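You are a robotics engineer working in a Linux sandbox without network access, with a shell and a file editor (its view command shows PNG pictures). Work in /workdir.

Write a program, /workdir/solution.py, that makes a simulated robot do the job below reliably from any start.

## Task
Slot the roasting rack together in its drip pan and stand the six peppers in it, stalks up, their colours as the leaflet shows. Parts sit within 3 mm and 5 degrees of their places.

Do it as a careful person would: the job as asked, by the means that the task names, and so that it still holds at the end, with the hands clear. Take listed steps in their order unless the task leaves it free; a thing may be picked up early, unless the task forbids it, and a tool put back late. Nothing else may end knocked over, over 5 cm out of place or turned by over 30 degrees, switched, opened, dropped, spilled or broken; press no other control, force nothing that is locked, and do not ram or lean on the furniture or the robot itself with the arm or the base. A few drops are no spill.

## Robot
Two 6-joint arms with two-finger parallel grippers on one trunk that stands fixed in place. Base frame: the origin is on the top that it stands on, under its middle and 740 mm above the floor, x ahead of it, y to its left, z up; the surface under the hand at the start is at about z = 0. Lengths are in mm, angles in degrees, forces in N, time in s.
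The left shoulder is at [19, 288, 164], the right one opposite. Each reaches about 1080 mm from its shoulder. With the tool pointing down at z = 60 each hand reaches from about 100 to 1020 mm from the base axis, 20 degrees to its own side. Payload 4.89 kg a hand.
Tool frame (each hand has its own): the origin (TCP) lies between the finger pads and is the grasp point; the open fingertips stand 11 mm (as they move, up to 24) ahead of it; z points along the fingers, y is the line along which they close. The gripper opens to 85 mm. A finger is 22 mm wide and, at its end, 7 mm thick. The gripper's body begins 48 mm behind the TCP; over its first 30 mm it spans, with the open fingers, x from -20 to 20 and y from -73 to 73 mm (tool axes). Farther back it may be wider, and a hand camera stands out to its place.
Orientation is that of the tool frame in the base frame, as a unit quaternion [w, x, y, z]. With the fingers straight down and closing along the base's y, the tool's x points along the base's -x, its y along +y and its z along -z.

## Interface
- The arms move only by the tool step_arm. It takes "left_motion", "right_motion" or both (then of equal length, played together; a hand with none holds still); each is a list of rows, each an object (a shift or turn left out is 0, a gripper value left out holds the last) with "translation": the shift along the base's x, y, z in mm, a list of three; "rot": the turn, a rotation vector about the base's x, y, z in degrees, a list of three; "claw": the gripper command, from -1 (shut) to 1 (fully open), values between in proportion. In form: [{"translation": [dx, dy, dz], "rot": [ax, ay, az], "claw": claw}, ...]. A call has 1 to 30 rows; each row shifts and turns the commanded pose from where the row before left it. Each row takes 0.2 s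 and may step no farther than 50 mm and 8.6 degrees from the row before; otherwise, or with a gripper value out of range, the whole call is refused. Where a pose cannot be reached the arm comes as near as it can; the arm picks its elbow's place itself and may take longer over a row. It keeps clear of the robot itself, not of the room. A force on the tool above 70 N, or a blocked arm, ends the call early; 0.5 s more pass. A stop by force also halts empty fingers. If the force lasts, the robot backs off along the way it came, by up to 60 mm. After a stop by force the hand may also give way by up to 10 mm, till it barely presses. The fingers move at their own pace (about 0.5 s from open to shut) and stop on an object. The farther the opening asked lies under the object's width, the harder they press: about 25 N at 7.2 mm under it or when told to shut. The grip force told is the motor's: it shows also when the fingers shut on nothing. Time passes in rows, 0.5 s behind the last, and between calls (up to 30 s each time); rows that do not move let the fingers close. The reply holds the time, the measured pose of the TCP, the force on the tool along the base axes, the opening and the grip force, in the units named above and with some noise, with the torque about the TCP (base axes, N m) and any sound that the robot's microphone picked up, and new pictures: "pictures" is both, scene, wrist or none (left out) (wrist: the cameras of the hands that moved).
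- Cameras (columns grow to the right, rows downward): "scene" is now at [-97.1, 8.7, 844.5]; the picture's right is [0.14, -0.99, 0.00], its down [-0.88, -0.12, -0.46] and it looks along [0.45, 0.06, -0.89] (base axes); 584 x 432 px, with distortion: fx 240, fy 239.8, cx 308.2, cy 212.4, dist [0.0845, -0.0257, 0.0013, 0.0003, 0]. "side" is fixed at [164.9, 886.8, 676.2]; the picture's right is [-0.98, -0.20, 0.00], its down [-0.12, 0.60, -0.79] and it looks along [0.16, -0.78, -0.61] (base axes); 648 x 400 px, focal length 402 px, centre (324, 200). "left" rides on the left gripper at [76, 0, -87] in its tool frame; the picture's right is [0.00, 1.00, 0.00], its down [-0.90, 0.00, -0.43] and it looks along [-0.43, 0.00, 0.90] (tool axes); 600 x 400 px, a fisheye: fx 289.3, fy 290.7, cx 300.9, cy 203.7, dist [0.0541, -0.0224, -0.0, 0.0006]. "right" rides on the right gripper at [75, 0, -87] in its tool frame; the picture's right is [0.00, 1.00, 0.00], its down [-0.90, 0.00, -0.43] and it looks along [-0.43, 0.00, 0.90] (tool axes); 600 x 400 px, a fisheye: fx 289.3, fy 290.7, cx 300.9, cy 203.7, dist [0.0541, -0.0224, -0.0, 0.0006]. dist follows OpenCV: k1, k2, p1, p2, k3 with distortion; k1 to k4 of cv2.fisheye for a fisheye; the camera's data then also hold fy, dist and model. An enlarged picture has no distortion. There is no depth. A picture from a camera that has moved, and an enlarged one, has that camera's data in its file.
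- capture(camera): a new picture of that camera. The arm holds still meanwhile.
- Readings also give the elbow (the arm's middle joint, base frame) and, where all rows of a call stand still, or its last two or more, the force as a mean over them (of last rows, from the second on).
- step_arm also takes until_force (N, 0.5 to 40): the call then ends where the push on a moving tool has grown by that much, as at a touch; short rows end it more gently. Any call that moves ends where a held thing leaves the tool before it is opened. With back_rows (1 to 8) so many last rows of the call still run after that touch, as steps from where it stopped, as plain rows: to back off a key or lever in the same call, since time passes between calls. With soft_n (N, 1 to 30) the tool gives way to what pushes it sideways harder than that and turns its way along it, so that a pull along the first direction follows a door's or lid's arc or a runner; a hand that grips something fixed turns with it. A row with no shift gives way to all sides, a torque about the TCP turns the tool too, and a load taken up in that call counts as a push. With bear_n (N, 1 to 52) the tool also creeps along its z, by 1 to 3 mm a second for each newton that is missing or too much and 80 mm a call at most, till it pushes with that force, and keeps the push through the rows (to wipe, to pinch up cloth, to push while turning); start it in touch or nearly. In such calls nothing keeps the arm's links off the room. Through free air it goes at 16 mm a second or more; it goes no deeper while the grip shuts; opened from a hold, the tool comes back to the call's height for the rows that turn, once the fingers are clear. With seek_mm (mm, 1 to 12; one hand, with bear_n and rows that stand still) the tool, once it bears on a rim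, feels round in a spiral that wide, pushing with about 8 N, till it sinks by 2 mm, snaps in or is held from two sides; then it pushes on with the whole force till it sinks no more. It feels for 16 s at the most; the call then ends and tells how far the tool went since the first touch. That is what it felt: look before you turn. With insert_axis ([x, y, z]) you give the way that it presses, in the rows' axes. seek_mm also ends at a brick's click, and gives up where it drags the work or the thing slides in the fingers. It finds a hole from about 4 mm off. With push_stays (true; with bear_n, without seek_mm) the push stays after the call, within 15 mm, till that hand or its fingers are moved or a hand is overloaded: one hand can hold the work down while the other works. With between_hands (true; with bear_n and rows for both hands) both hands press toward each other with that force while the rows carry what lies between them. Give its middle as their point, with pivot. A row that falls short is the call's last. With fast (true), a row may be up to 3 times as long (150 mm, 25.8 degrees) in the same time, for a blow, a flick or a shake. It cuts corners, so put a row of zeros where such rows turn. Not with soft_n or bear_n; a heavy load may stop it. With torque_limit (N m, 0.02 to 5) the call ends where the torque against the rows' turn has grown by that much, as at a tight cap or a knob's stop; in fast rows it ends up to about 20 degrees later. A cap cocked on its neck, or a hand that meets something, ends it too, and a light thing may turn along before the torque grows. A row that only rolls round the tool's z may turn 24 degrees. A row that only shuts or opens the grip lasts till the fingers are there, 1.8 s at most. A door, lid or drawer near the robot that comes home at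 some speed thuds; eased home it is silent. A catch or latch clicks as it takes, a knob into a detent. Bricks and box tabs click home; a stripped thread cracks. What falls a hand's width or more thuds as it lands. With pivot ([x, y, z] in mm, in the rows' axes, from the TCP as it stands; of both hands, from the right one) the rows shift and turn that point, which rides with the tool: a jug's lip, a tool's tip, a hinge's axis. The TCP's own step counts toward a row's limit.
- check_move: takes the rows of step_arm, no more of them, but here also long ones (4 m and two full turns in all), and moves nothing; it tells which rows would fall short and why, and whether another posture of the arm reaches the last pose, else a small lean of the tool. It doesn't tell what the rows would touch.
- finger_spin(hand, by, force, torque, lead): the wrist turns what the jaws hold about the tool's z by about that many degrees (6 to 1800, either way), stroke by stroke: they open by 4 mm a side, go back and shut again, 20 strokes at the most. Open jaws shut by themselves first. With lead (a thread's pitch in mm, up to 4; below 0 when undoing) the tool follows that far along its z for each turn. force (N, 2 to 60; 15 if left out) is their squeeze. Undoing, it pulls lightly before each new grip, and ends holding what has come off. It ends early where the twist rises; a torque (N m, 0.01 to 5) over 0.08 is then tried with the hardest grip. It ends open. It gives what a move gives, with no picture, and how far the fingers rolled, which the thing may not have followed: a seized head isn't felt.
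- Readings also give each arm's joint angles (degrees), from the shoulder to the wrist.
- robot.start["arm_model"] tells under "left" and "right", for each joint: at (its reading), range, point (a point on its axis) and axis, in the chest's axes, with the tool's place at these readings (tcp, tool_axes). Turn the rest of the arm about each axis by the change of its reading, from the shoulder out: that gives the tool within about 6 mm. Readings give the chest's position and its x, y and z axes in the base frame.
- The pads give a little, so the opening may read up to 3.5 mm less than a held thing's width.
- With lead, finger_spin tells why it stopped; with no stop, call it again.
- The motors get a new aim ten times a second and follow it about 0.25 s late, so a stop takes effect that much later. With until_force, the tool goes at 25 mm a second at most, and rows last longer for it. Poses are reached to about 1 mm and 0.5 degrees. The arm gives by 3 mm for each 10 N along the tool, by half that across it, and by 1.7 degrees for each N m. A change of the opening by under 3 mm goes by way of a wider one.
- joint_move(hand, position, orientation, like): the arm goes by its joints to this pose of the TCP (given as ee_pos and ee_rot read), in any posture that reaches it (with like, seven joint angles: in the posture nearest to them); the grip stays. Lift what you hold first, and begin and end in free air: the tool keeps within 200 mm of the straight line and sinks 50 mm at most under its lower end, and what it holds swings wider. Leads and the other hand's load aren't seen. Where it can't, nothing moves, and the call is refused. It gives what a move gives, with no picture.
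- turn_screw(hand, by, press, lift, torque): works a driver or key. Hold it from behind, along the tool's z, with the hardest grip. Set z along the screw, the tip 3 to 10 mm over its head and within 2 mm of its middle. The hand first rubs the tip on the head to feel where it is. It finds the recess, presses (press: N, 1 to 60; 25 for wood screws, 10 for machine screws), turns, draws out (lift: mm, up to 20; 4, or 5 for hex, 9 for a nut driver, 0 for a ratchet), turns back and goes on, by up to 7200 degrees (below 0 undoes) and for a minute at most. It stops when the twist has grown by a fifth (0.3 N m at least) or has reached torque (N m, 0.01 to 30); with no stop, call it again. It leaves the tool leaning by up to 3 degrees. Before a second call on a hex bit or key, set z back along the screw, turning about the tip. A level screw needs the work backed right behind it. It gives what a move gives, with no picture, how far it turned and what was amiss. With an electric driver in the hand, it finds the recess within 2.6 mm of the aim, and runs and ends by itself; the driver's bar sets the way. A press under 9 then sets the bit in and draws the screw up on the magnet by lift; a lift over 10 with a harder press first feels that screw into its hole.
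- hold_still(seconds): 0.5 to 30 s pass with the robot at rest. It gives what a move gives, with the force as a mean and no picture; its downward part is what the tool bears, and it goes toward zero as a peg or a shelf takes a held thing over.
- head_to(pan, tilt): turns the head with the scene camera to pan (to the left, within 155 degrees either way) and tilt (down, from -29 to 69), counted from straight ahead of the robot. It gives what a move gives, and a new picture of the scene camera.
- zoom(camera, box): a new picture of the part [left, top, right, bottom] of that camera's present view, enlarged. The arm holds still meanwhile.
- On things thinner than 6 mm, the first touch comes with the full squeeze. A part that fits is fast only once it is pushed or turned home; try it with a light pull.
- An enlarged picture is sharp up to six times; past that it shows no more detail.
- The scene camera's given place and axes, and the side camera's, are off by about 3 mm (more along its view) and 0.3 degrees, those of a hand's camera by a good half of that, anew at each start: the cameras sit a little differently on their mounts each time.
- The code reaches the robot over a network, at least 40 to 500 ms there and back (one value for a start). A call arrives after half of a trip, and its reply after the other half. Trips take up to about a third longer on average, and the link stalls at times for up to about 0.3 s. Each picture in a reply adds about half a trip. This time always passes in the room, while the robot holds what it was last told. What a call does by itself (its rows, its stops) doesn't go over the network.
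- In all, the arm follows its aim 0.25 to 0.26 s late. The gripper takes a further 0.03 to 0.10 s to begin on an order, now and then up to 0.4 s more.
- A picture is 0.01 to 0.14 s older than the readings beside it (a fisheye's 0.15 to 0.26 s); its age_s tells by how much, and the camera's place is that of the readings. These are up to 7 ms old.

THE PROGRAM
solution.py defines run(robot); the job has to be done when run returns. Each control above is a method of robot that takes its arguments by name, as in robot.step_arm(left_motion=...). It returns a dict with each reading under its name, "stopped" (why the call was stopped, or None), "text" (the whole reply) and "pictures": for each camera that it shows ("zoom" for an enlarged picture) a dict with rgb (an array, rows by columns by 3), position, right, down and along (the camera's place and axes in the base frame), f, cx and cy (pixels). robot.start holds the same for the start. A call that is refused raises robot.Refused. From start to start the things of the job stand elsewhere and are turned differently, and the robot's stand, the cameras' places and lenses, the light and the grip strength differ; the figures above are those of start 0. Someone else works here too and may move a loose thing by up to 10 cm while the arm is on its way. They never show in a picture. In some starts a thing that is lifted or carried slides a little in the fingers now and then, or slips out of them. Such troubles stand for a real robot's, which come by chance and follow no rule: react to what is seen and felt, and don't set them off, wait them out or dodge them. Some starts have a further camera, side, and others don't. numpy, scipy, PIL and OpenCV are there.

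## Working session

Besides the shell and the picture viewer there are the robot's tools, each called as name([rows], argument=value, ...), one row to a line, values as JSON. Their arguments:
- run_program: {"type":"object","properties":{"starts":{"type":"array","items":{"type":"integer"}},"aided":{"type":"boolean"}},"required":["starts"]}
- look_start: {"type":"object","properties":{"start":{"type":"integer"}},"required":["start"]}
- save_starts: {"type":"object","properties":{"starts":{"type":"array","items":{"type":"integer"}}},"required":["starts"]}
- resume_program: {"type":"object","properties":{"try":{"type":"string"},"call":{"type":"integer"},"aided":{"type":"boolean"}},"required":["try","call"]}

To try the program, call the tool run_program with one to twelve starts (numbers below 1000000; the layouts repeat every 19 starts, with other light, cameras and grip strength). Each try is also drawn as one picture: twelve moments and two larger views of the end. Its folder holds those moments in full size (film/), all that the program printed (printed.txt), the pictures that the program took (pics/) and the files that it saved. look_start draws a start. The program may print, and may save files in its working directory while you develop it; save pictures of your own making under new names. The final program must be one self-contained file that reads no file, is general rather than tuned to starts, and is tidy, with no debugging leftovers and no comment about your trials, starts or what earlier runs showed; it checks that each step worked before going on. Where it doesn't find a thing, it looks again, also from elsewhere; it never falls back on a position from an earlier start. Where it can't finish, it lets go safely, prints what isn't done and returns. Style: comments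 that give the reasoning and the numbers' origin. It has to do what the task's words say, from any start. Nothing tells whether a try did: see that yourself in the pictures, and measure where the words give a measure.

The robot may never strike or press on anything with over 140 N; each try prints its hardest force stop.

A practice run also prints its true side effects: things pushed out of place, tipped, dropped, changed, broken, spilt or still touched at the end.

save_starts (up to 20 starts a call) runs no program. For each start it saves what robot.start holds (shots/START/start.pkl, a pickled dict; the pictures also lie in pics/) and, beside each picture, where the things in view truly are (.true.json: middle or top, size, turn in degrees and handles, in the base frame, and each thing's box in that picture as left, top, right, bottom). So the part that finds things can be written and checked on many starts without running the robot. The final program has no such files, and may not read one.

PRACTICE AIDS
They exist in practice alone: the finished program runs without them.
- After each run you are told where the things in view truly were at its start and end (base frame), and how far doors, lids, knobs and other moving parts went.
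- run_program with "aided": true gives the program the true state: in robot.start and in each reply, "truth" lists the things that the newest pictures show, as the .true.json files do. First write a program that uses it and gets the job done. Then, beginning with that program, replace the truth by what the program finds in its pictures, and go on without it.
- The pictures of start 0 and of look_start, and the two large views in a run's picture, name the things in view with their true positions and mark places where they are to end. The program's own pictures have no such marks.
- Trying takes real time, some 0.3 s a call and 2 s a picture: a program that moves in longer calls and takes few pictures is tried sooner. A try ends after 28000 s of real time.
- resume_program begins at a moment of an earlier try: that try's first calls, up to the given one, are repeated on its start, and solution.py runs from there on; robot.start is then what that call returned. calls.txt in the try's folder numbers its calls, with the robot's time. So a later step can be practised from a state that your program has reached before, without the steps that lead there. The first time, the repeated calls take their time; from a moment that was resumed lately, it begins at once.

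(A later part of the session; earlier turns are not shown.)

View /workdir/pics/m1.png

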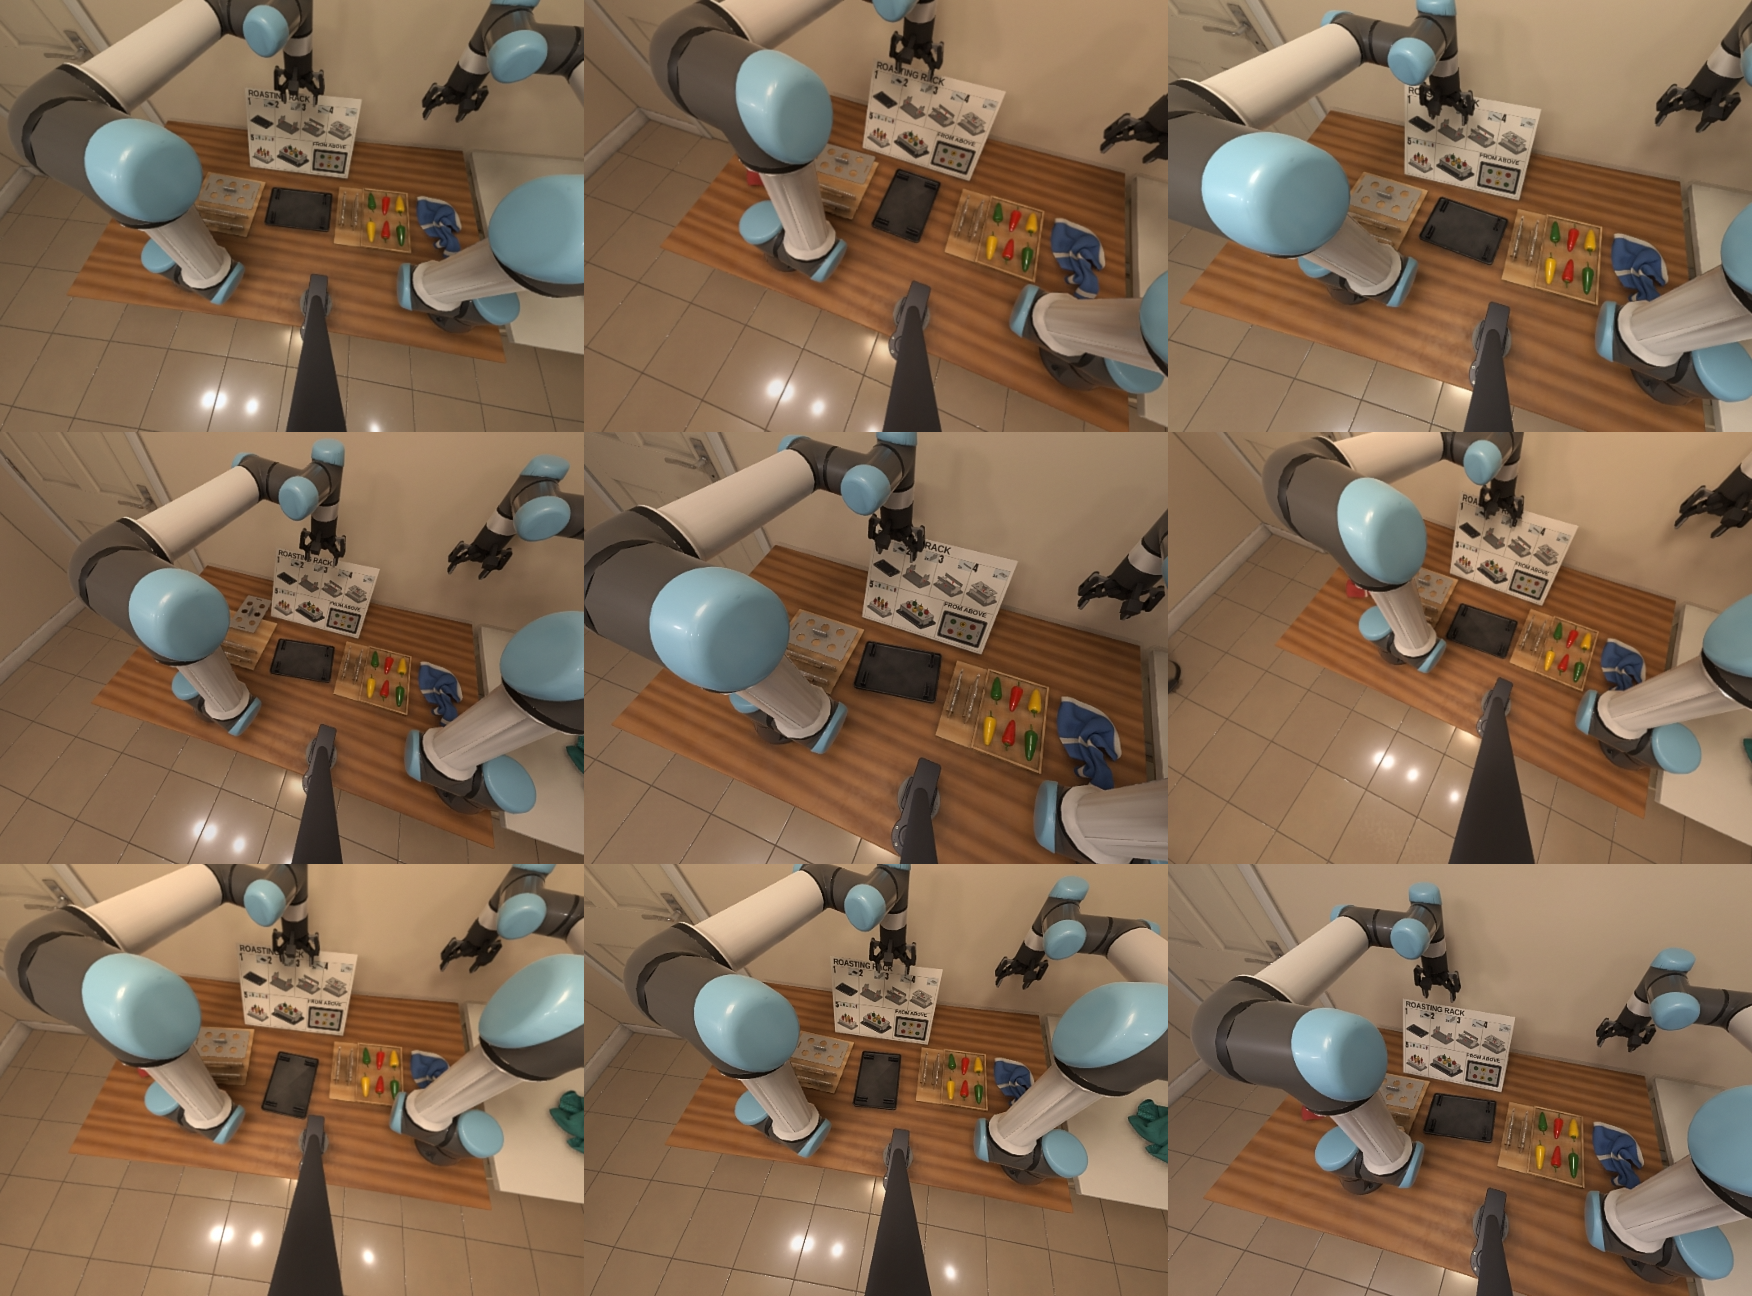

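View /workdir/pics/m2.png

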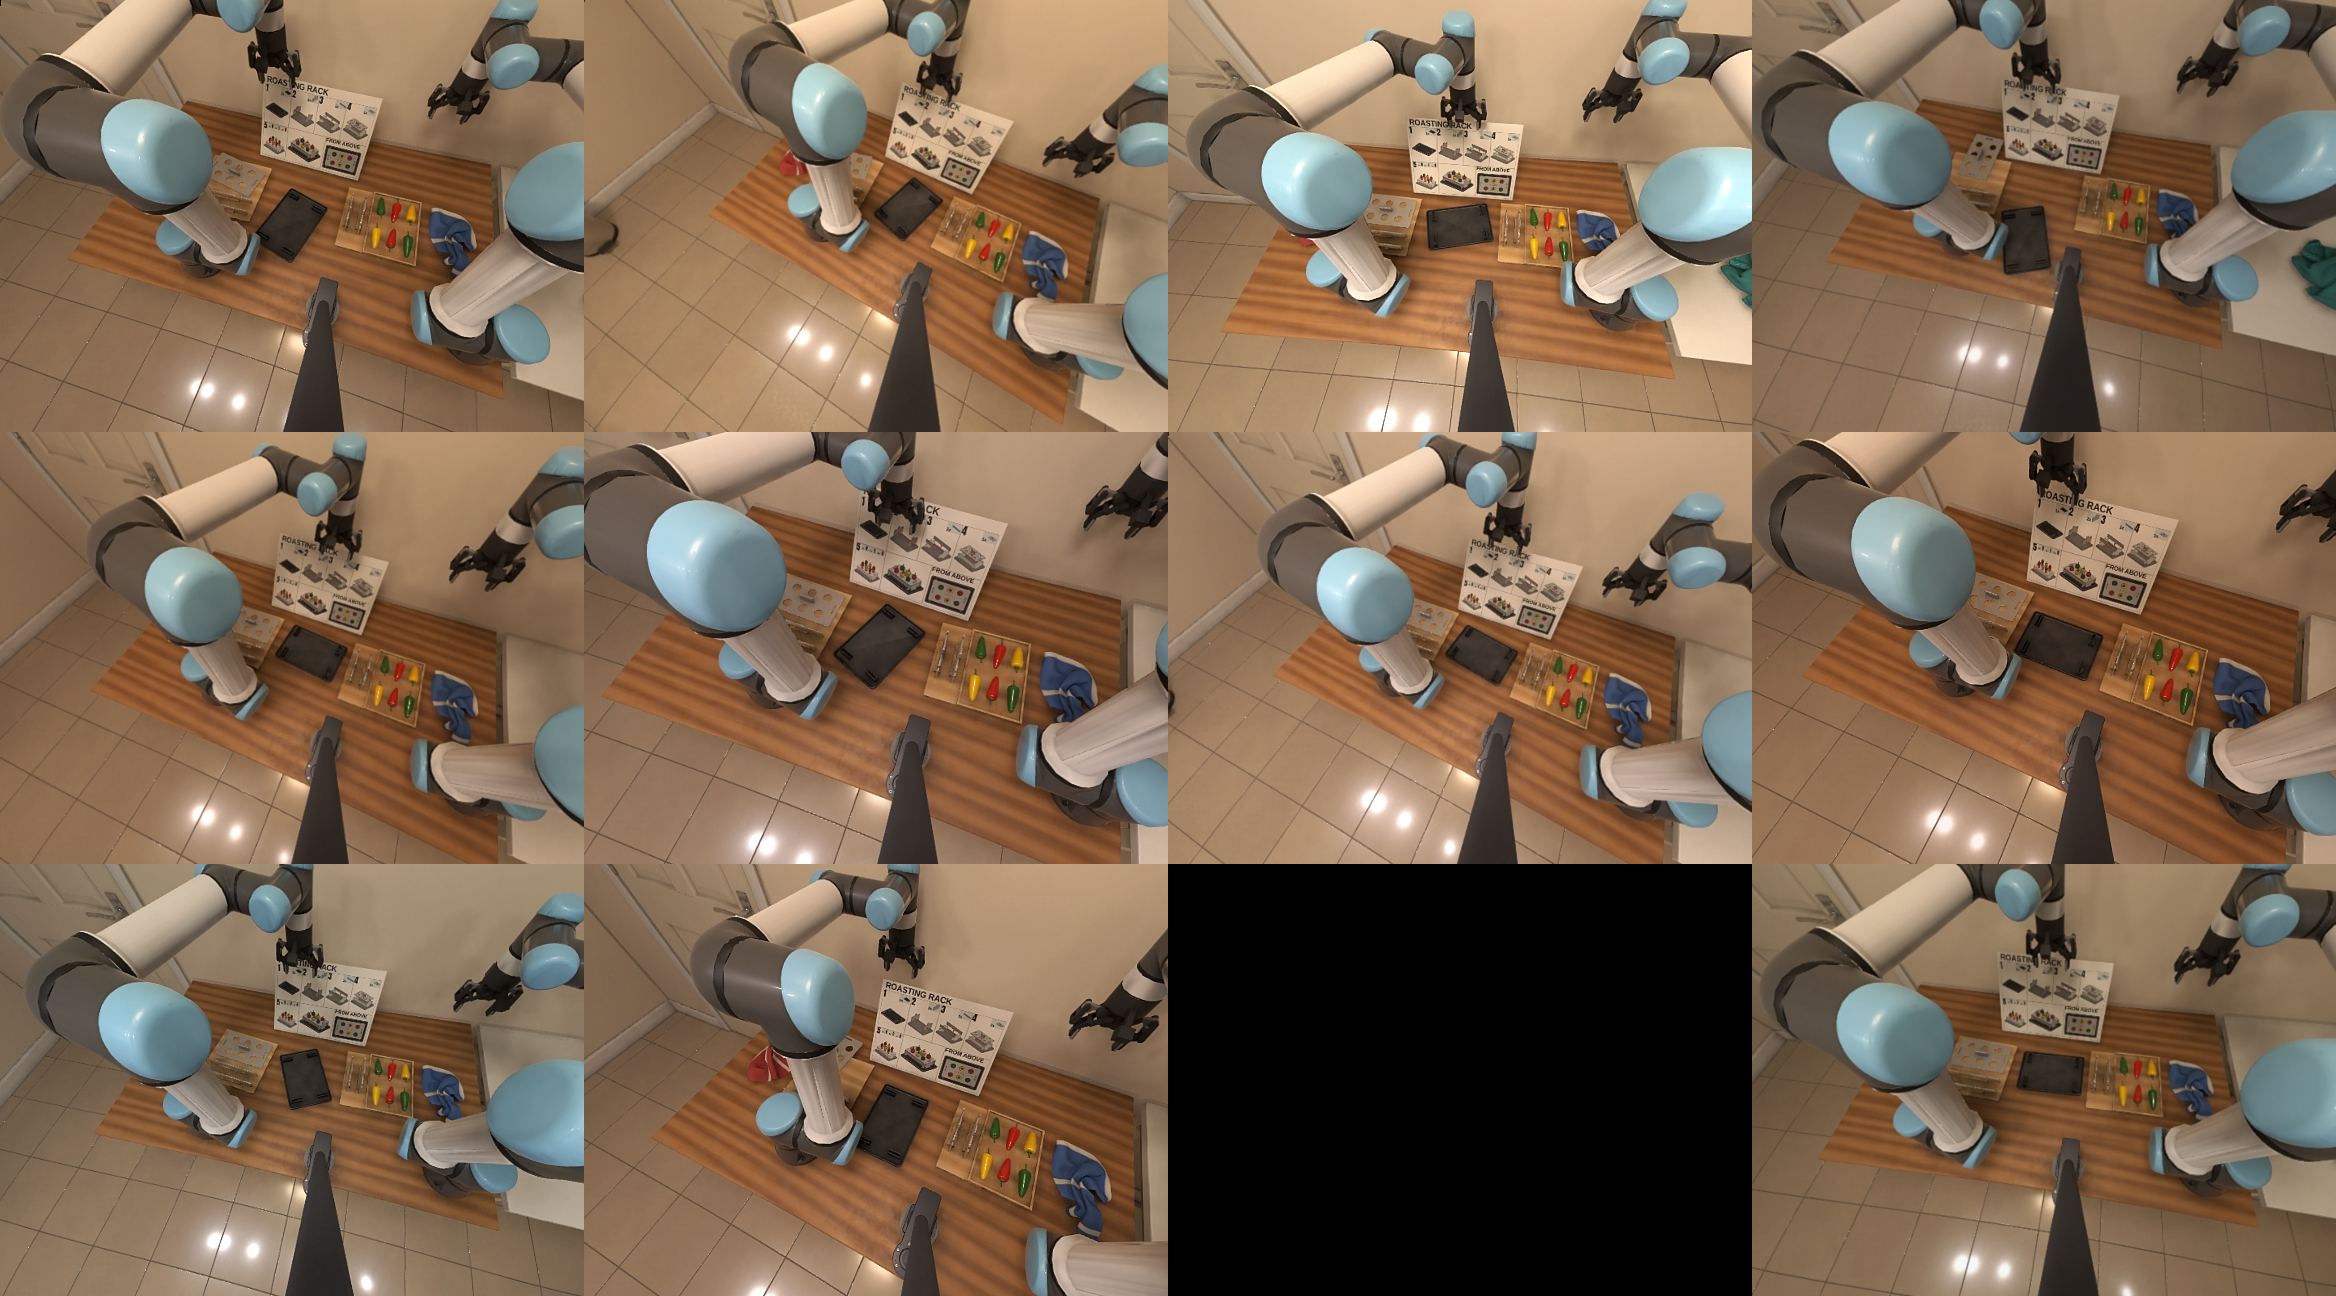

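```bash
cd /workdir; python3 -c "
import json,pickle,glob
for s in range(19):
    d=pickle.load(open(f'shots/{s}/start.pkl','rb'))
    T={}
    for f in glob.glob(f'shots/{s}/pics/*.true.json'):
        for t in json.load(open(f))['things']:
            T[(t['name'],tuple(t['centre']))]=t
    o=[]
    for k in sorted(T):
        t=T[k]
        if 'pepper' in k[0] and 'board' not in k[0]: continue
        o.append('%s %s y%s%s'%(k[0].replace('roasting rack ','').replace('rack ',''),[int(x) for x in t['centre']],t.get('yaw'),(' t%s'%t['tilt']) if t.get('tilt') else ''))
    print(s,'side' in d['pictures'],'; '.join(o))
"
```

```text
0 True blue dish cloth [331, -422, 19] yNone; drip pan [341, 107, 13] y-89.0; holed plate [378, 395, 24] y-94.0; pepper board [340, -175, 12] y-90.0; end [340, -107, 51] y0.0; end [340, -60, 51] y0.0; rail [228, 405, 26] y-94.0; rail [276, 401, 26] y-94.0; leaflet [611, 139, 133] y-90.0
1 True blue dish cloth [331, -422, 19] yNone; drip pan [339, 125, 13] y-1.0; holed plate [415, 406, 24] y92.0; pepper board [340, -175, 12] y-90.0; board [340, 405, 11] y-90.0; end [340, -107, 51] y0.0; end [340, -60, 51] y0.0; rail [240, 405, 26] y-90.0; rail [288, 405, 26] y-90.0; leaflet [605, 155, 133] y-91.0
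2 True blue dish cloth [281, -372, 19] yNone; drip pan [295, 162, 13] y-96.0; holed plate [337, 455, 24] y-94.0; board [287, 458, 11] y-94.0; end [290, -57, 51] y0.0; end [290, -10, 51] y0.0; rail [188, 464, 26] y-94.0; rail [235, 461, 26] y-94.0; leaflet [548, 223, 133] y-90.0
3 True blue dish cloth [331, -372, 19] yNone; drip pan [321, 166, 13] y-83.0; holed plate [484, 477, 23] y0.0 t5; end [340, -57, 51] y0.0; end [340, -10, 51] y0.0; rail [243, 468, 26] y-92.0; rail [291, 466, 26] y-92.0; leaflet [594, 173, 133] y-90.0
4 True blue dish cloth [281, -372, 19] yNone; drip pan [313, 168, 13] y99.0; holed plate [340, 455, 24] y-90.0; pepper board [290, -128, 12] y-89.0; board [290, 455, 11] y-90.0; end [288, -13, 51] y1.0; end [289, -60, 51] y1.0; rail [190, 455, 26] y-90.0; rail [238, 455, 26] y-90.0; leaflet [560, 152, 133] y-90.0
5 True drip pan [248, 156, 13] y93.0; holed plate [346, 464, 24] y-88.0; board [296, 463, 11] y-88.0; end [290, -57, 51] y0.0; end [290, -10, 51] y0.0; rail [196, 459, 26] y-88.0; rail [244, 461, 26] y-88.0; leaflet [542, 183, 133] y-90.0
6 True blue dish cloth [281, -422, 19] yNone; drip pan [208, 109, 13] y-5.0; holed plate [347, 419, 24] y-86.0; end [290, -107, 51] y0.0; end [290, -60, 51] y0.0; rail [198, 409, 26] y-86.0; rail [245, 412, 26] y-86.0; leaflet [547, 135, 133] y-91.0
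7 True blue dish cloth [331, -422, 19] yNone; drip pan [285, 120, 13] y3.0; holed plate [380, 388, 24] y-95.0; pepper board [340, -175, 12] y-90.0; end [340, -107, 51] y0.0; end [340, -60, 51] y0.0; rail [231, 402, 26] y-95.0; rail [279, 397, 26] y-95.0; leaflet [582, 144, 133] y-90.0
8 True blue dish cloth [281, -372, 19] yNone; drip pan [310, 174, 13] y-85.0; holed plate [355, 466, 24] y-89.0; pepper board [290, -125, 12] y-90.0; board [305, 465, 11] y-89.0; end [290, -57, 51] y0.0; end [290, -10, 51] y0.0; rail [205, 462, 26] y-89.0; rail [253, 464, 26] y-89.0; leaflet [548, 258, 133] y-90.0
9 True blue dish cloth [331, -372, 19] yNone; drip pan [254, 182, 13] y164.0; holed plate [396, 462, 24] y78.0; pepper board [340, -125, 12] y-90.0; board [340, 455, 11] y-90.0; end [340, -57, 51] y0.0; end [340, -10, 51] y0.0; rail [240, 455, 26] y-90.0; rail [288, 455, 26] y-90.0; leaflet [609, 190, 133] y-92.0
10 True blue dish cloth [281, -372, 19] yNone; drip pan [280, 155, 13] y-17.0; holed plate [341, 500, 24] y-75.0; pepper board [292, -126, 12] y-90.0; end [292, -58, 51] y0.0; end [292, -11, 51] y0.0; rail [194, 461, 26] y-86.0; rail [242, 464, 26] y-86.0; leaflet [559, 156, 133] y-91.0
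11 True blue dish cloth [281, -422, 19] yNone; drip pan [297, 114, 13] y104.0; holed plate [336, 411, 24] y-92.0; pepper board [289, -180, 12] y-91.0; end [290, -112, 51] y-1.0; end [291, -65, 51] y-1.0; rail [186, 417, 26] y-92.0; rail [234, 415, 26] y-92.0; leaflet [531, 116, 133] y-90.0
12 True blue dish cloth [281, -372, 19] yNone; drip pan [96, 186, 13] y-160.0; holed plate [413, 465, 24] y177.0; end [290, -57, 51] y0.0; end [290, -10, 51] y0.0; rail [190, 455, 26] y-90.0; rail [238, 455, 26] y-90.0; leaflet [531, 154, 133] y-90.0
13 True blue dish cloth [281, -372, 19] yNone; drip pan [308, 165, 13] y-96.0; holed plate [340, 455, 24] y-90.0; pepper board [290, -125, 12] y-90.0; end [290, -57, 51] y0.0; end [290, -10, 51] y0.0; rail [190, 455, 26] y-90.0; rail [238, 455, 26] y-90.0; leaflet [559, 207, 133] y-91.0
14 True blue dish cloth [281, -372, 19] yNone; drip pan [272, 178, 13] y-23.0; holed plate [342, 456, 24] y-93.0; board [292, 459, 11] y-93.0; end [284, -8, 51] y1.0; end [285, -55, 51] y1.0; rail [192, 464, 26] y-93.0; rail [240, 461, 26] y-93.0; leaflet [548, 145, 133] y-93.0
15 True blue dish cloth [281, -372, 19] yNone; drip pan [279, 173, 13] y-98.0; holed plate [340, 466, 24] y-88.0; pepper board [287, -123, 12] y-89.0; end [285, -8, 51] y1.0; end [286, -55, 51] y1.0; rail [190, 460, 26] y-88.0; rail [238, 462, 26] y-88.0; leaflet [544, 154, 133] y-88.0
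16 True drip pan [262, 178, 13] y89.0; holed plate [342, 460, 24] y-91.0; board [292, 460, 11] y-91.0; end [290, -57, 51] y0.0; end [290, -10, 51] y0.0; rail [192, 461, 26] y-91.0; rail [240, 461, 26] y-91.0; leaflet [559, 178, 133] y-88.0
17 True blue dish cloth [331, -422, 19] yNone; drip pan [301, 118, 13] y-155.0; holed plate [377, 401, 24] y-97.0; pepper board [340, -175, 12] y-90.0; board [327, 408, 11] y-97.0; end [340, -107, 51] y0.0; end [340, -60, 51] y0.0; rail [228, 421, 26] y-97.0; rail [275, 414, 26] y-97.0; leaflet [607, 98, 133] y-91.0
18 True blue dish cloth [281, -372, 19] yNone; drip pan [237, 188, 13] y-180.0; holed plate [391, 507, 24] y174.0; pepper board [290, -125, 12] y-90.0; end [290, -57, 51] y0.0; end [290, -10, 51] y0.0; rail [186, 459, 26] y-87.0; rail [234, 461, 26] y-87.0; leaflet [540, 172, 133] y-87.0
```

```bash
cd /workdir; cat > solution.py <<'EOF'
def run(robot):
    r = robot.step_arm(left_motion=[{"translation":[0,40,10]}]*6, pictures="both")
    print(r['text'])
    robot.zoom(camera="scene", box=[240,85,370,185])
    robot.zoom(camera="scene", box=[245,95,305,140])
    robot.zoom(camera="scene", box=[300,95,365,145])
    robot.zoom(camera="scene", box=[245,135,315,180])
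    robot.zoom(camera="scene", box=[300,135,360,180])
    robot.zoom(camera="scene", box=[260,180,340,240])
    robot.zoom(camera="scene", box=[330,180,420,255])
    robot.zoom(camera="side", box=[200,240,370,390])
    robot.zoom(camera="side", box=[260,170,370,270])
    r=robot.zoom(camera="side", box=[280,120,390,200])
    print(r['text'])
    print({k:(v if k!='rgb' else v.shape) for k,v in r['pictures']['zoom'].items()})
EOF
```

```text
(no output)
```

run_program(starts=[0], aided=true)

```text
start 0: the program ran to its end; ended at 6 s after 11 calls; force stops 0; side effects: none; picture: runs/002_start0/film.png
truly, at the start (base frame, mm): drip pan middle [341.0, 107.0, 13.0], turned -89.0 degrees; rack end middle [340.0, -60.0, 51.0], turned 0.0 degrees; rack rail middle [228.0, 405.0, 26.0], turned -94.0 degrees; rack end middle [340.0, -107.0, 51.0], turned 0.0 degrees; rack rail middle [276.0, 401.0, 26.0], turned -94.0 degrees; holed plate middle [378.0, 395.0, 24.0], turned -94.0 degrees; red pepper middle [398.0, -223.0, 24.0], turned -4.0 degrees; yellow pepper middle [282.0, -170.0, 24.0], turned 4.0 degrees; green pepper middle [282.0, -276.0, 24.0], turned 3.0 degrees; green pepper middle [398.0, -170.0, 24.0], turned -175.0 degrees; yellow pepper middle [398.0, -276.0, 24.0], turned 178.0 degrees; red pepper middle [282.0, -223.0, 24.0], turned 174.0 degrees; roasting rack leaflet middle [611.0, 139.0, 133.0], turned -90.0 degrees; blue dish cloth middle [331.0, -422.0, 19.0]; pepper board middle [340.0, -175.0, 12.0], turned -90.0 degrees
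truly, at the end (base frame, mm): drip pan middle [341.0, 107.0, 13.0], turned -89.0 degrees; rack end middle [340.0, -60.0, 51.0], turned 0.0 degrees; rack rail middle [228.0, 405.0, 26.0], turned -94.0 degrees; rack end middle [340.0, -107.0, 51.0], turned 0.0 degrees; rack rail middle [276.0, 401.0, 26.0], turned -94.0 degrees; holed plate middle [378.0, 395.0, 24.0], turned -94.0 degrees; red pepper middle [398.0, -223.0, 24.0], turned -4.0 degrees; yellow pepper middle [282.0, -170.0, 24.0], turned 4.0 degrees; green pepper middle [282.0, -276.0, 24.0], turned 3.0 degrees; green pepper middle [398.0, -170.0, 24.0], turned -175.0 degrees; yellow pepper middle [398.0, -276.0, 24.0], turned 178.0 degrees; red pepper middle [282.0, -223.0, 24.0], turned 174.0 degrees; blue dish cloth middle [331.0, -422.0, 19.0]; roasting rack leaflet middle [611.0, 139.0, 133.0], turned -90.0 degrees; pepper board middle [340.0, -175.0, 12.0], turned -90.0 degrees; rack board middle [328.0, 398.0, 11.0], turned -94.0 degrees
time_s: 2.1
left_ee_pos: [546.9, 367.5, 390.3]
left_ee_rot: [0.0, -0.001, 1.0, -0.001]
left_wrist_force: [-0.4, -0.8, 0.3]
left_wrist_torque: [0.0, 0.06, 0.01]
left_width: 85.2
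left_grasp_force: 0.1
left_joint angles: [-9.8, -2.5, 0.0, 86.1, 83.6, 89.9, -9.7]
left_elbow: [43.2, 410.8, 589.6]
right_ee_pos: [542.8, -301.6, 320.0]
right_ee_rot: [0.0, 0.0, 1.0, 0.0]
right_wrist_force: [-0.2, -0.3, -0.3]
right_wrist_torque: [0.0, -0.02, -0.01]
right_width: 85.1
right_grasp_force: 0.0
right_joint angles: [-1.9, -1.7, 0.0, 95.6, 93.9, 90.0, -1.9]
right_elbow: [49.6, -411.5, 587.7]
left joints allow a turn about the tool's z of: [160.0, -180.0]
chest position: [-0.1, 0.0, 164.2]
chest axes: [[1.0, 0.0001, 0.0], [-0.0001, 1.0, 0.0], [0.0, 0.0, 1.0]]
head pan, tilt: [7.9, 62.7]
5.00 times; it has an f, cx and cy of its own
{'position': array([164.9, 886.8, 676.2]), 'right': array([-0.9801, -0.1983,  0.    ]), 'down': array([-0.1214,  0.5998, -0.7909]), 'along': array([ 0.1569, -0.7752, -0.6119]), 'f': 2009.9, 'cx': 269.0, 'cy': 400.0, 'age_s': 0.037, 'rgb': (400, 648, 3)}
```

```bash
cd /workdir; ls runs/002_start0 runs/002_start0/pics; cat runs/002_start0/calls.txt; python3 -c "
import cv2,numpy as np,glob
f=sorted(glob.glob('runs/002_start0/pics/*zoom*.png'))
ims=[cv2.imread(x) for x in f]
print([i.shape for i in ims])
def pad(i):
    o=np.zeros((440,650,3),np.uint8);o[:i.shape[0],:i.shape[1]]=i;return o
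ims=[pad(i) for i in ims]
cv2.imwrite('pics/m1.png',np.vstack([np.hstack(ims[1:3]),np.hstack(ims[3:5])]))
cv2.imwrite('pics/m2.png',np.vstack([np.hstack([ims[0],ims[5],ims[6]]),np.hstack(ims[7:10])]))
"
```

```text
runs/002_start0:
calls.txt
film
film.png
pics
printed.txt
solution.py

runs/002_start0/pics:
000_left.json
000_left.png
000_right.json
000_right.png
000_scene.json
000_scene.png
000_side.json
000_side.png
001_left.json
001_left.png
001_scene.json
001_scene.png
002_zoom.json
002_zoom.png
003_zoom.json
003_zoom.png
004_zoom.json
004_zoom.png
005_zoom.json
005_zoom.png
006_zoom.json
006_zoom.png
007_zoom.json
007_zoom.png
008_zoom.json
008_zoom.png
009_zoom.json
009_zoom.png
010_zoom.json
010_zoom.png
011_zoom.json
011_zoom.png
1 2.1 s step_arm
2 2.6 s zoom
3 3.0 s zoom
4 3.3 s zoom
5 3.7 s zoom
6 4.1 s zoom
7 4.5 s zoom
8 4.8 s zoom
9 5.2 s zoom
10 5.5 s zoom
11 5.9 s zoom
[(436, 584, 3), (436, 584, 3), (436, 584, 3), (436, 584, 3), (436, 584, 3), (436, 584, 3), (436, 584, 3), (400, 648, 3), (400, 648, 3), (400, 648, 3)]
```

View /workdir/pics/m1.png

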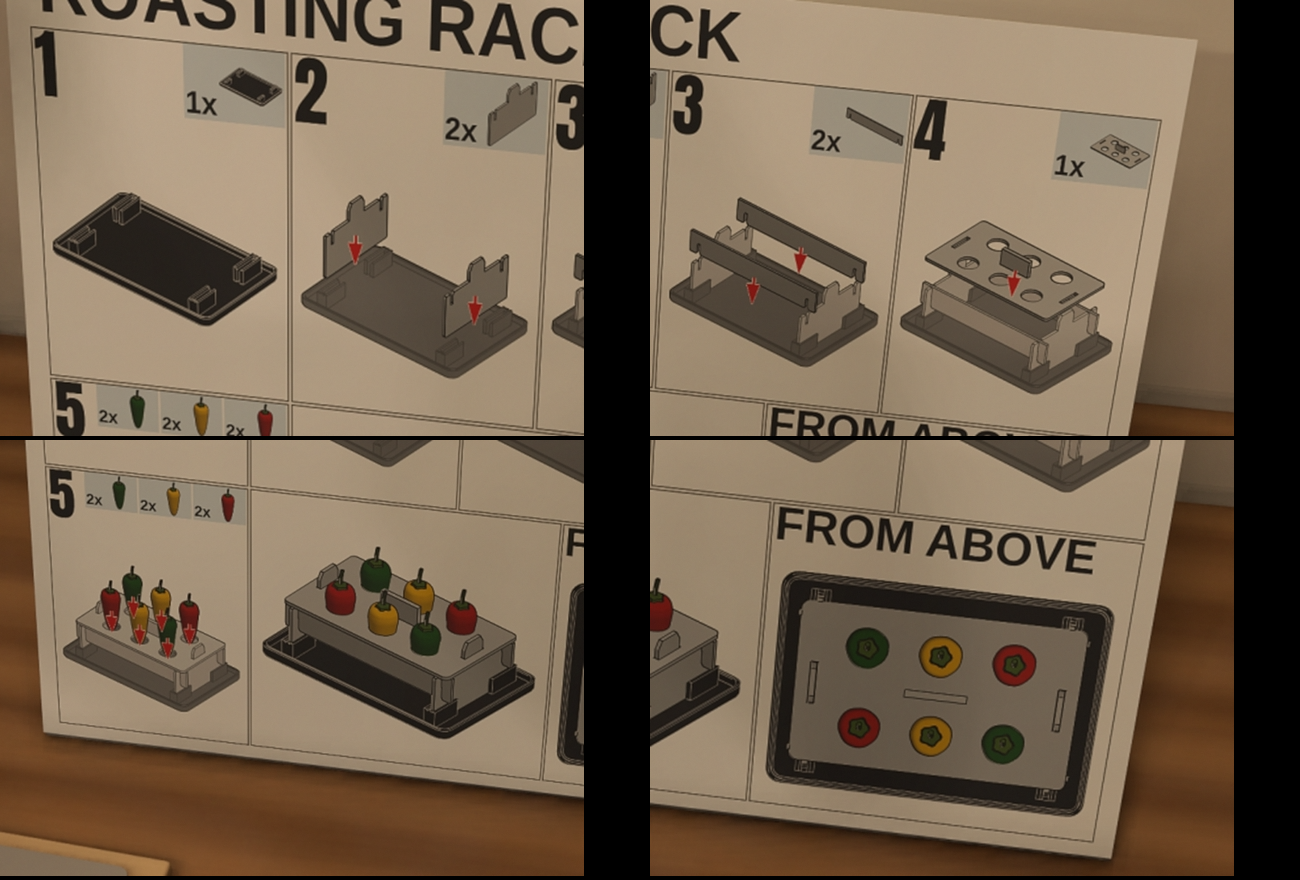

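View /workdir/pics/m2.png

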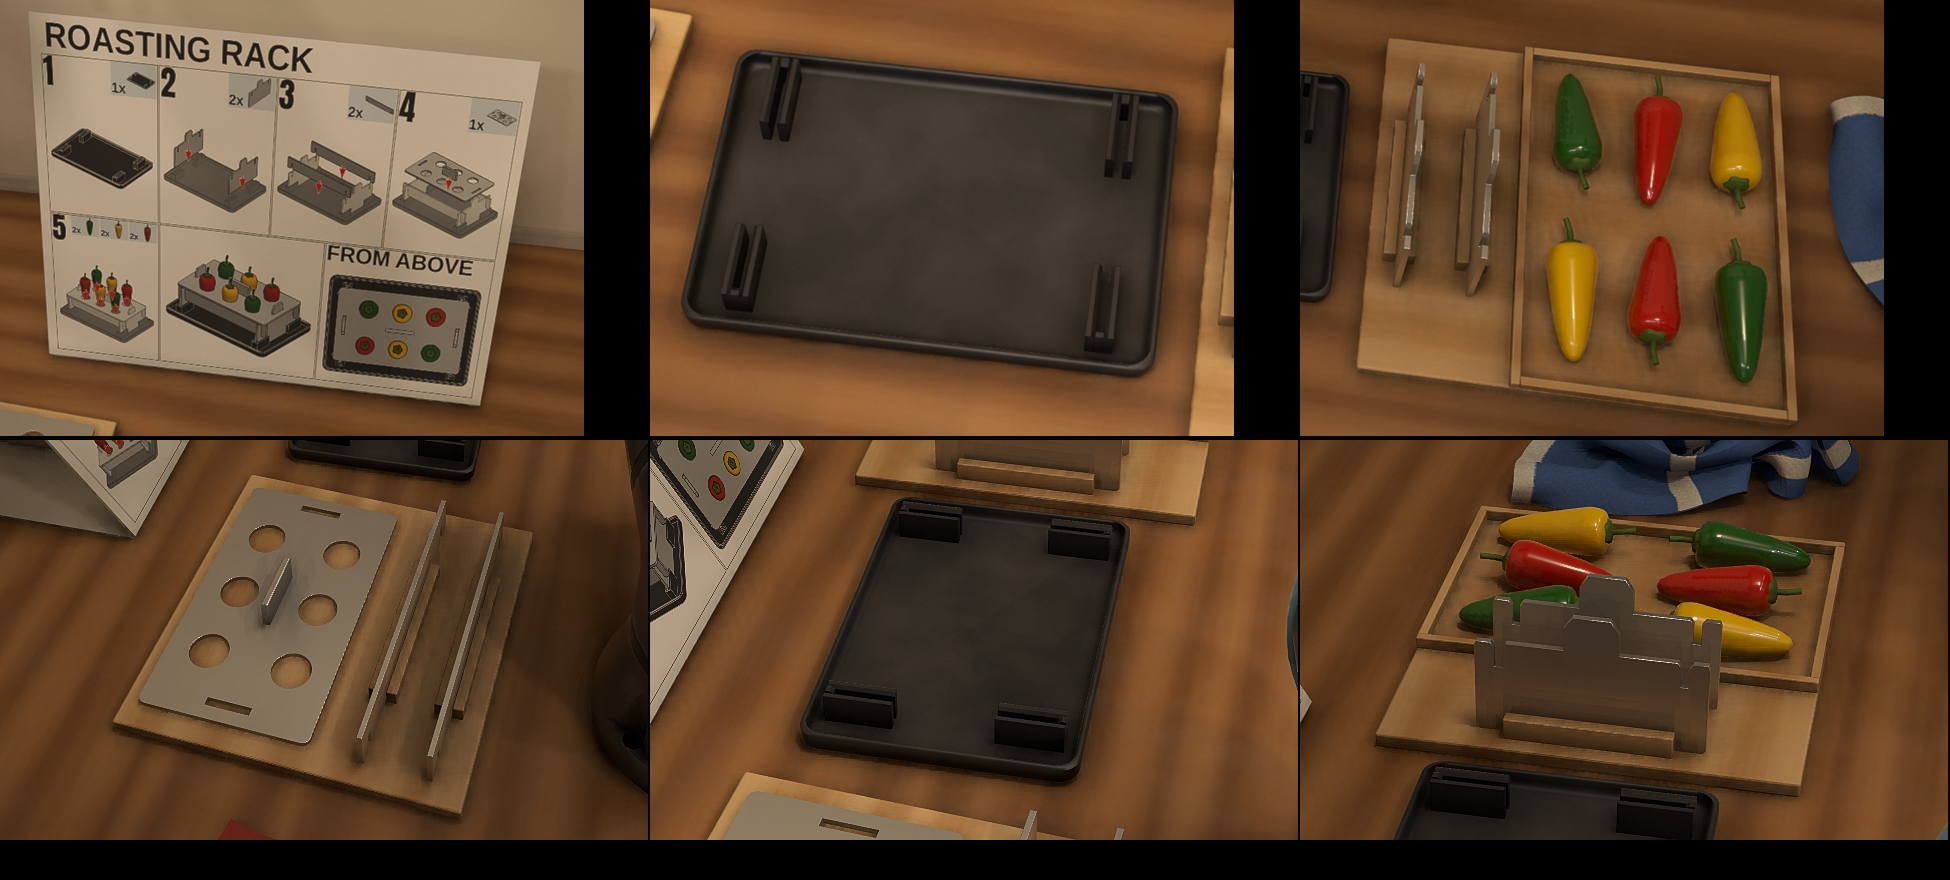

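View /workdir/runs/002_start0/film.png

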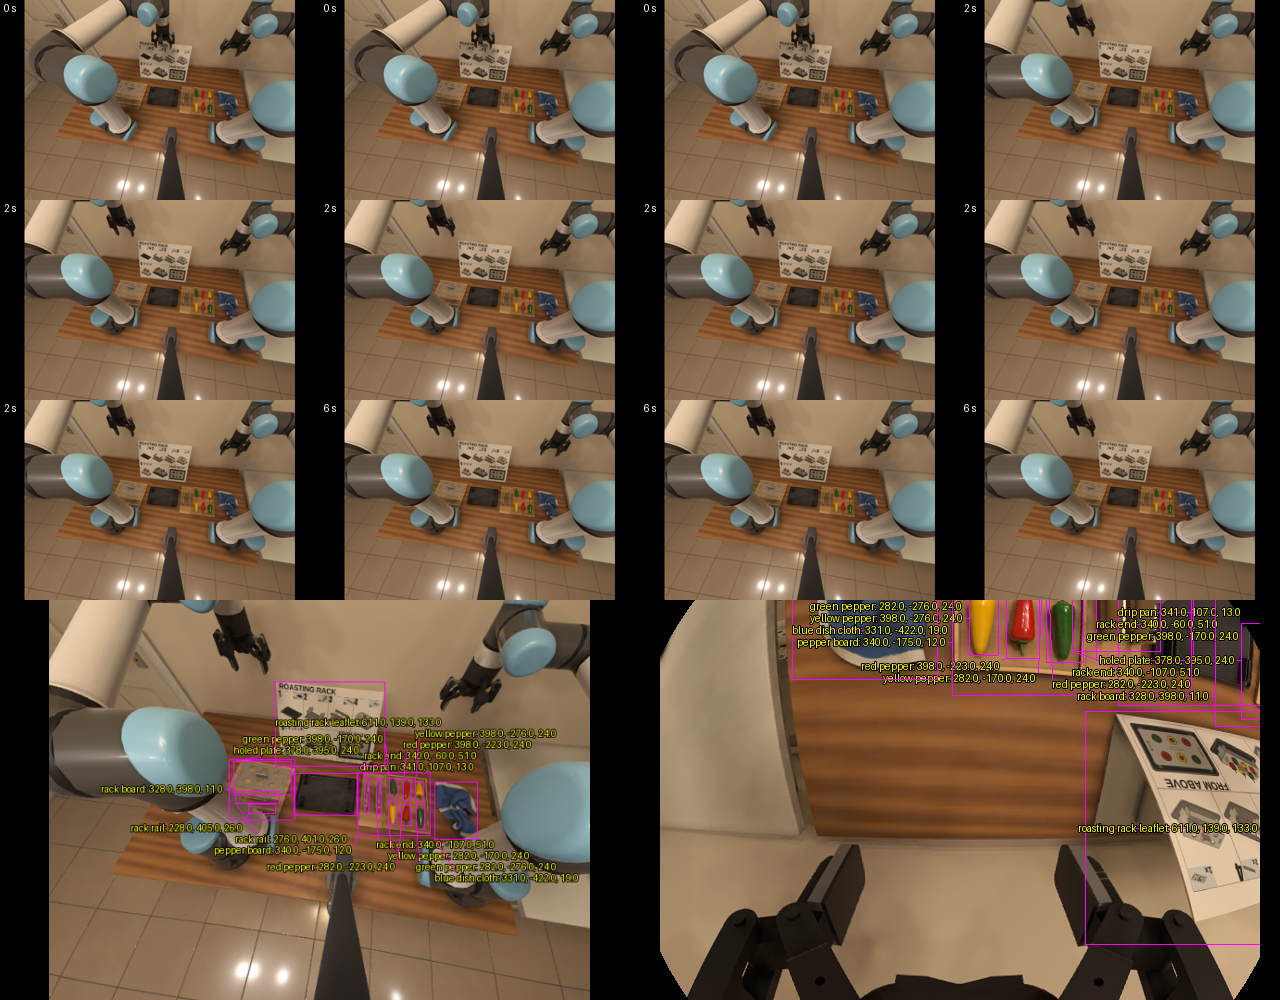

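```bash
mkdir -p /workdir/dev && cd /workdir && cat > dev/base0.py <<'EOF'
import numpy as np, cv2, pickle
from scipy.spatial.transform import Rotation as Rot
def Rz(a): return Rot.from_euler('z',a,degrees=True).as_matrix()
def Ry(a): return Rot.from_euler('y',a,degrees=True).as_matrix()
def Rx(a): return Rot.from_euler('x',a,degrees=True).as_matrix()
DOWN=np.diag([-1.,1,-1])
def q2R(q): return Rot.from_quat([q[1],q[2],q[3],q[0]]).as_matrix()
class B:
    def __init__(s,robot):
        s.r=robot; s.last=robot.start; s.log=[]
    def pose(s,h): return np.array(s.last[h+'_ee_pos'],float),q2R(s.last[h+'_ee_rot'])
    def go(s,h,p,R,claw=None,step=40,**kw):
        p0,R0=s.pose(h); d=np.array(p,float)-p0; rv=Rot.from_matrix(R@R0.T).as_rotvec(degrees=True)
        n=int(max(1,np.ceil(np.linalg.norm(d)/step),np.ceil(np.linalg.norm(rv)/8)))
        row={'translation':list(d/n),'rot':list(rv/n)}
        if claw is not None: row['claw']=claw
        rows=[row]*n
        for i in range(0,n,30):
            s.last=s.r.step_arm(**{h+'_motion':rows[i:i+30]},**kw)
            if s.last['stopped']: print('STOP',s.last['stopped']); break
        p1,R1=s.pose(h)
        print(h,'err',np.round(p1-p,1),np.round(Rot.from_matrix(R1@R.T).as_rotvec(degrees=True),2),s.last[h+'_joint angles'])
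        return s.last
    def snap(s,h,tag,box=None):
        r=s.r.capture(camera=h) if box is None else s.r.zoom(camera=h,box=box)
        pic=r['pictures'][h if box is None else 'zoom']
        s.log.append(dict(tag=tag,hand=h,pic=pic,read={k:v for k,v in r.items() if k not in('pictures',)},box=box))
        return pic
    def save(s): pickle.dump(s.log,open('log.pkl','wb'))
CAMP=np.array([75.5,0,-87]); CAMA=np.array([-0.4304,0,0.9027])
def aim(target,dist,yaw,pitch):
    # pitch: angle of camera axis from straight down
    R=Rz(yaw)@Ry(25.5-pitch)@DOWN
    return np.array(target,float)-R@CAMA*dist-R@CAMP,R
EOF
cat dev/base0.py > solution.py; cat >> solution.py <<'EOF'
def run(robot):
    b=B(robot)
    def views(h,tag,t,dist,yaw,pitch,boxes):
        p,R=aim(t,dist,yaw,pitch); print(tag,p)
        b.go(h,p,R); robot.hold_still(seconds=0.5)
        b.snap(h,tag)
        for bx in boxes: b.snap(h,tag,bx)
    mid=[[150,50,450,250]]
    b.go('left',[400,150,330],DOWN)
    views('left','pan_a',[341,107,10],260,0,10,[[120,70,480,310],[130,90,250,170],[350,90,470,170]])
    views('left','pan_b',[341,107,10],260,90,25,[[120,40,480,280]])
    views('left','pan_c',[341,107,10],260,-90,25,[[120,40,480,280]])
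    views('left','plate_a',[378,395,14],260,-4,5,[[130,80,470,307]])
    views('left','rail_a',[228,405,26],230,-4,45,[[130,80,470,307]])
    views('left','rail_b',[250,405,26],260,86,25,[[130,60,470,287]])
    b.go('left',[400,400,330],DOWN)
    views('right','pep_a',[340,-223,24],260,0,5,[[130,80,470,307]])
    views('right','end_a',[340,-60,50],230,-90,55,[[170,110,430,283]])
    views('right','end_b',[340,-85,50],250,0,25,[[170,90,430,263]])
    b.save()
EOF
```

```text
(no output)
```

run_program(starts=[0], aided=true)

```text
start 0: the program ran to its end; ended at 49 s after 40 calls; force stops 0; side effects: none; picture: runs/003_start0/film.png
truly, at the start (base frame, mm): drip pan middle [341.0, 107.0, 13.0], turned -89.0 degrees; rack end middle [340.0, -60.0, 51.0], turned 0.0 degrees; rack rail middle [228.0, 405.0, 26.0], turned -94.0 degrees; rack end middle [340.0, -107.0, 51.0], turned 0.0 degrees; rack rail middle [276.0, 401.0, 26.0], turned -94.0 degrees; holed plate middle [378.0, 395.0, 24.0], turned -94.0 degrees; red pepper middle [398.0, -223.0, 24.0], turned -4.0 degrees; yellow pepper middle [282.0, -170.0, 24.0], turned 4.0 degrees; green pepper middle [282.0, -276.0, 24.0], turned 3.0 degrees; green pepper middle [398.0, -170.0, 24.0], turned -175.0 degrees; yellow pepper middle [398.0, -276.0, 24.0], turned 178.0 degrees; red pepper middle [282.0, -223.0, 24.0], turned 174.0 degrees; roasting rack leaflet middle [611.0, 139.0, 133.0], turned -90.0 degrees; blue dish cloth middle [331.0, -422.0, 19.0]; pepper board middle [340.0, -175.0, 12.0], turned -90.0 degrees
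truly, at the end (base frame, mm): drip pan middle [341.0, 107.0, 13.0], turned -89.0 degrees; rack end middle [340.0, -60.0, 51.0], turned 0.0 degrees; rack rail middle [228.0, 405.0, 26.0], turned -94.0 degrees; rack end middle [340.0, -107.0, 51.0], turned 0.0 degrees; rack rail middle [276.0, 401.0, 26.0], turned -94.0 degrees; holed plate middle [378.0, 395.0, 24.0], turned -94.0 degrees; red pepper middle [398.0, -223.0, 24.0], turned -4.0 degrees; yellow pepper middle [282.0, -170.0, 24.0], turned 4.0 degrees; green pepper middle [282.0, -276.0, 24.0], turned 3.0 degrees; green pepper middle [398.0, -170.0, 24.0], turned -175.0 degrees; yellow pepper middle [398.0, -276.0, 24.0], turned 178.0 degrees; red pepper middle [282.0, -223.0, 24.0], turned 174.0 degrees; pepper board middle [340.0, -175.0, 12.0], turned -90.0 degrees; rack board middle [328.0, 398.0, 11.0], turned -94.0 degrees; blue dish cloth middle [331.0, -422.0, 19.0]; roasting rack leaflet middle [611.0, 139.0, 133.0], turned -90.0 degrees
left err [-0.5  0.4 -2.2] [0.   0.   0.11] [20.4, -10.8, 0.0, 102.5, 91.7, 90.0, 20.5]
pan_a [345.3916396  107.         162.05869104]
left err [ 1.5 -0.4  3.7] [-0.11  0.13  0.02] [25.1, -0.1, 0.0, 115.1, 100.8, 83.4, 24.3]
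pan_b [341.          71.8863129  158.01405676]
left err [-1.  -1.  -0.6] [ 0.01  0.16 -0.16] [33.6, -2.3, 0.0, 121.2, 118.9, 89.5, 123.3]
pan_c [341.         142.1136871  158.01405676]
left err [-0.7  0.5 -1.1] [-0.18  0.16 -0.16] [25.0, -10.1, 0.0, 127.9, 117.6, 90.2, -65.2]
plate_a [395.58477602 393.77035267 165.0973052 ]
left err [-0.4  0.3  1.3] [ 0.23 -0.11  0.12] [-14.2, -7.3, 0.0, 121.3, 94.6, 96.4, -17.0]
rail_a [165.74337326 409.35340743 131.86056856]
left err [91.5 -7.  12.7] [ 1.25 15.67 -0.1 ] [-42.1, -60.2, 0.0, 149.3, 91.8, 87.3, -46.1]
rail_b [247.55059301 369.97184808 174.01405676]
left err [  7.2  25.1 -23.2] [  2.5   -2.57 -70.69] [-38.2, -59.1, 0.0, 148.2, 91.6, 88.6, -22.8]
left err [ 0.3 -2.9  2.2] [-0.34  0.34 -0.23] [-19.4, -24.5, 0.0, 111.0, 86.0, 89.8, -19.7]
pep_a [ 357.62771625 -223.          175.0973052 ]
right err [-0.8  0.  -0.3] [-0.09 -0.22  0.13] [9.2, -6.6, 0.0, 119.1, 92.4, 87.0, 8.5]
end_a [340.          19.84301825 143.41516013]
right err [ 0.  -0.4  0.7] [-0.01 -0.29  0.16] [51.1, 22.3, 0.0, 92.2, 91.0, 108.3, 144.9]
end_b [309.11137458 -85.         188.94984147]
right err [ 0.3 -0.4 -0.9] [ 0.23 -0.04 -0.23] [34.3, -8.8, 0.0, 121.8, 112.7, 89.6, 34.5]
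```

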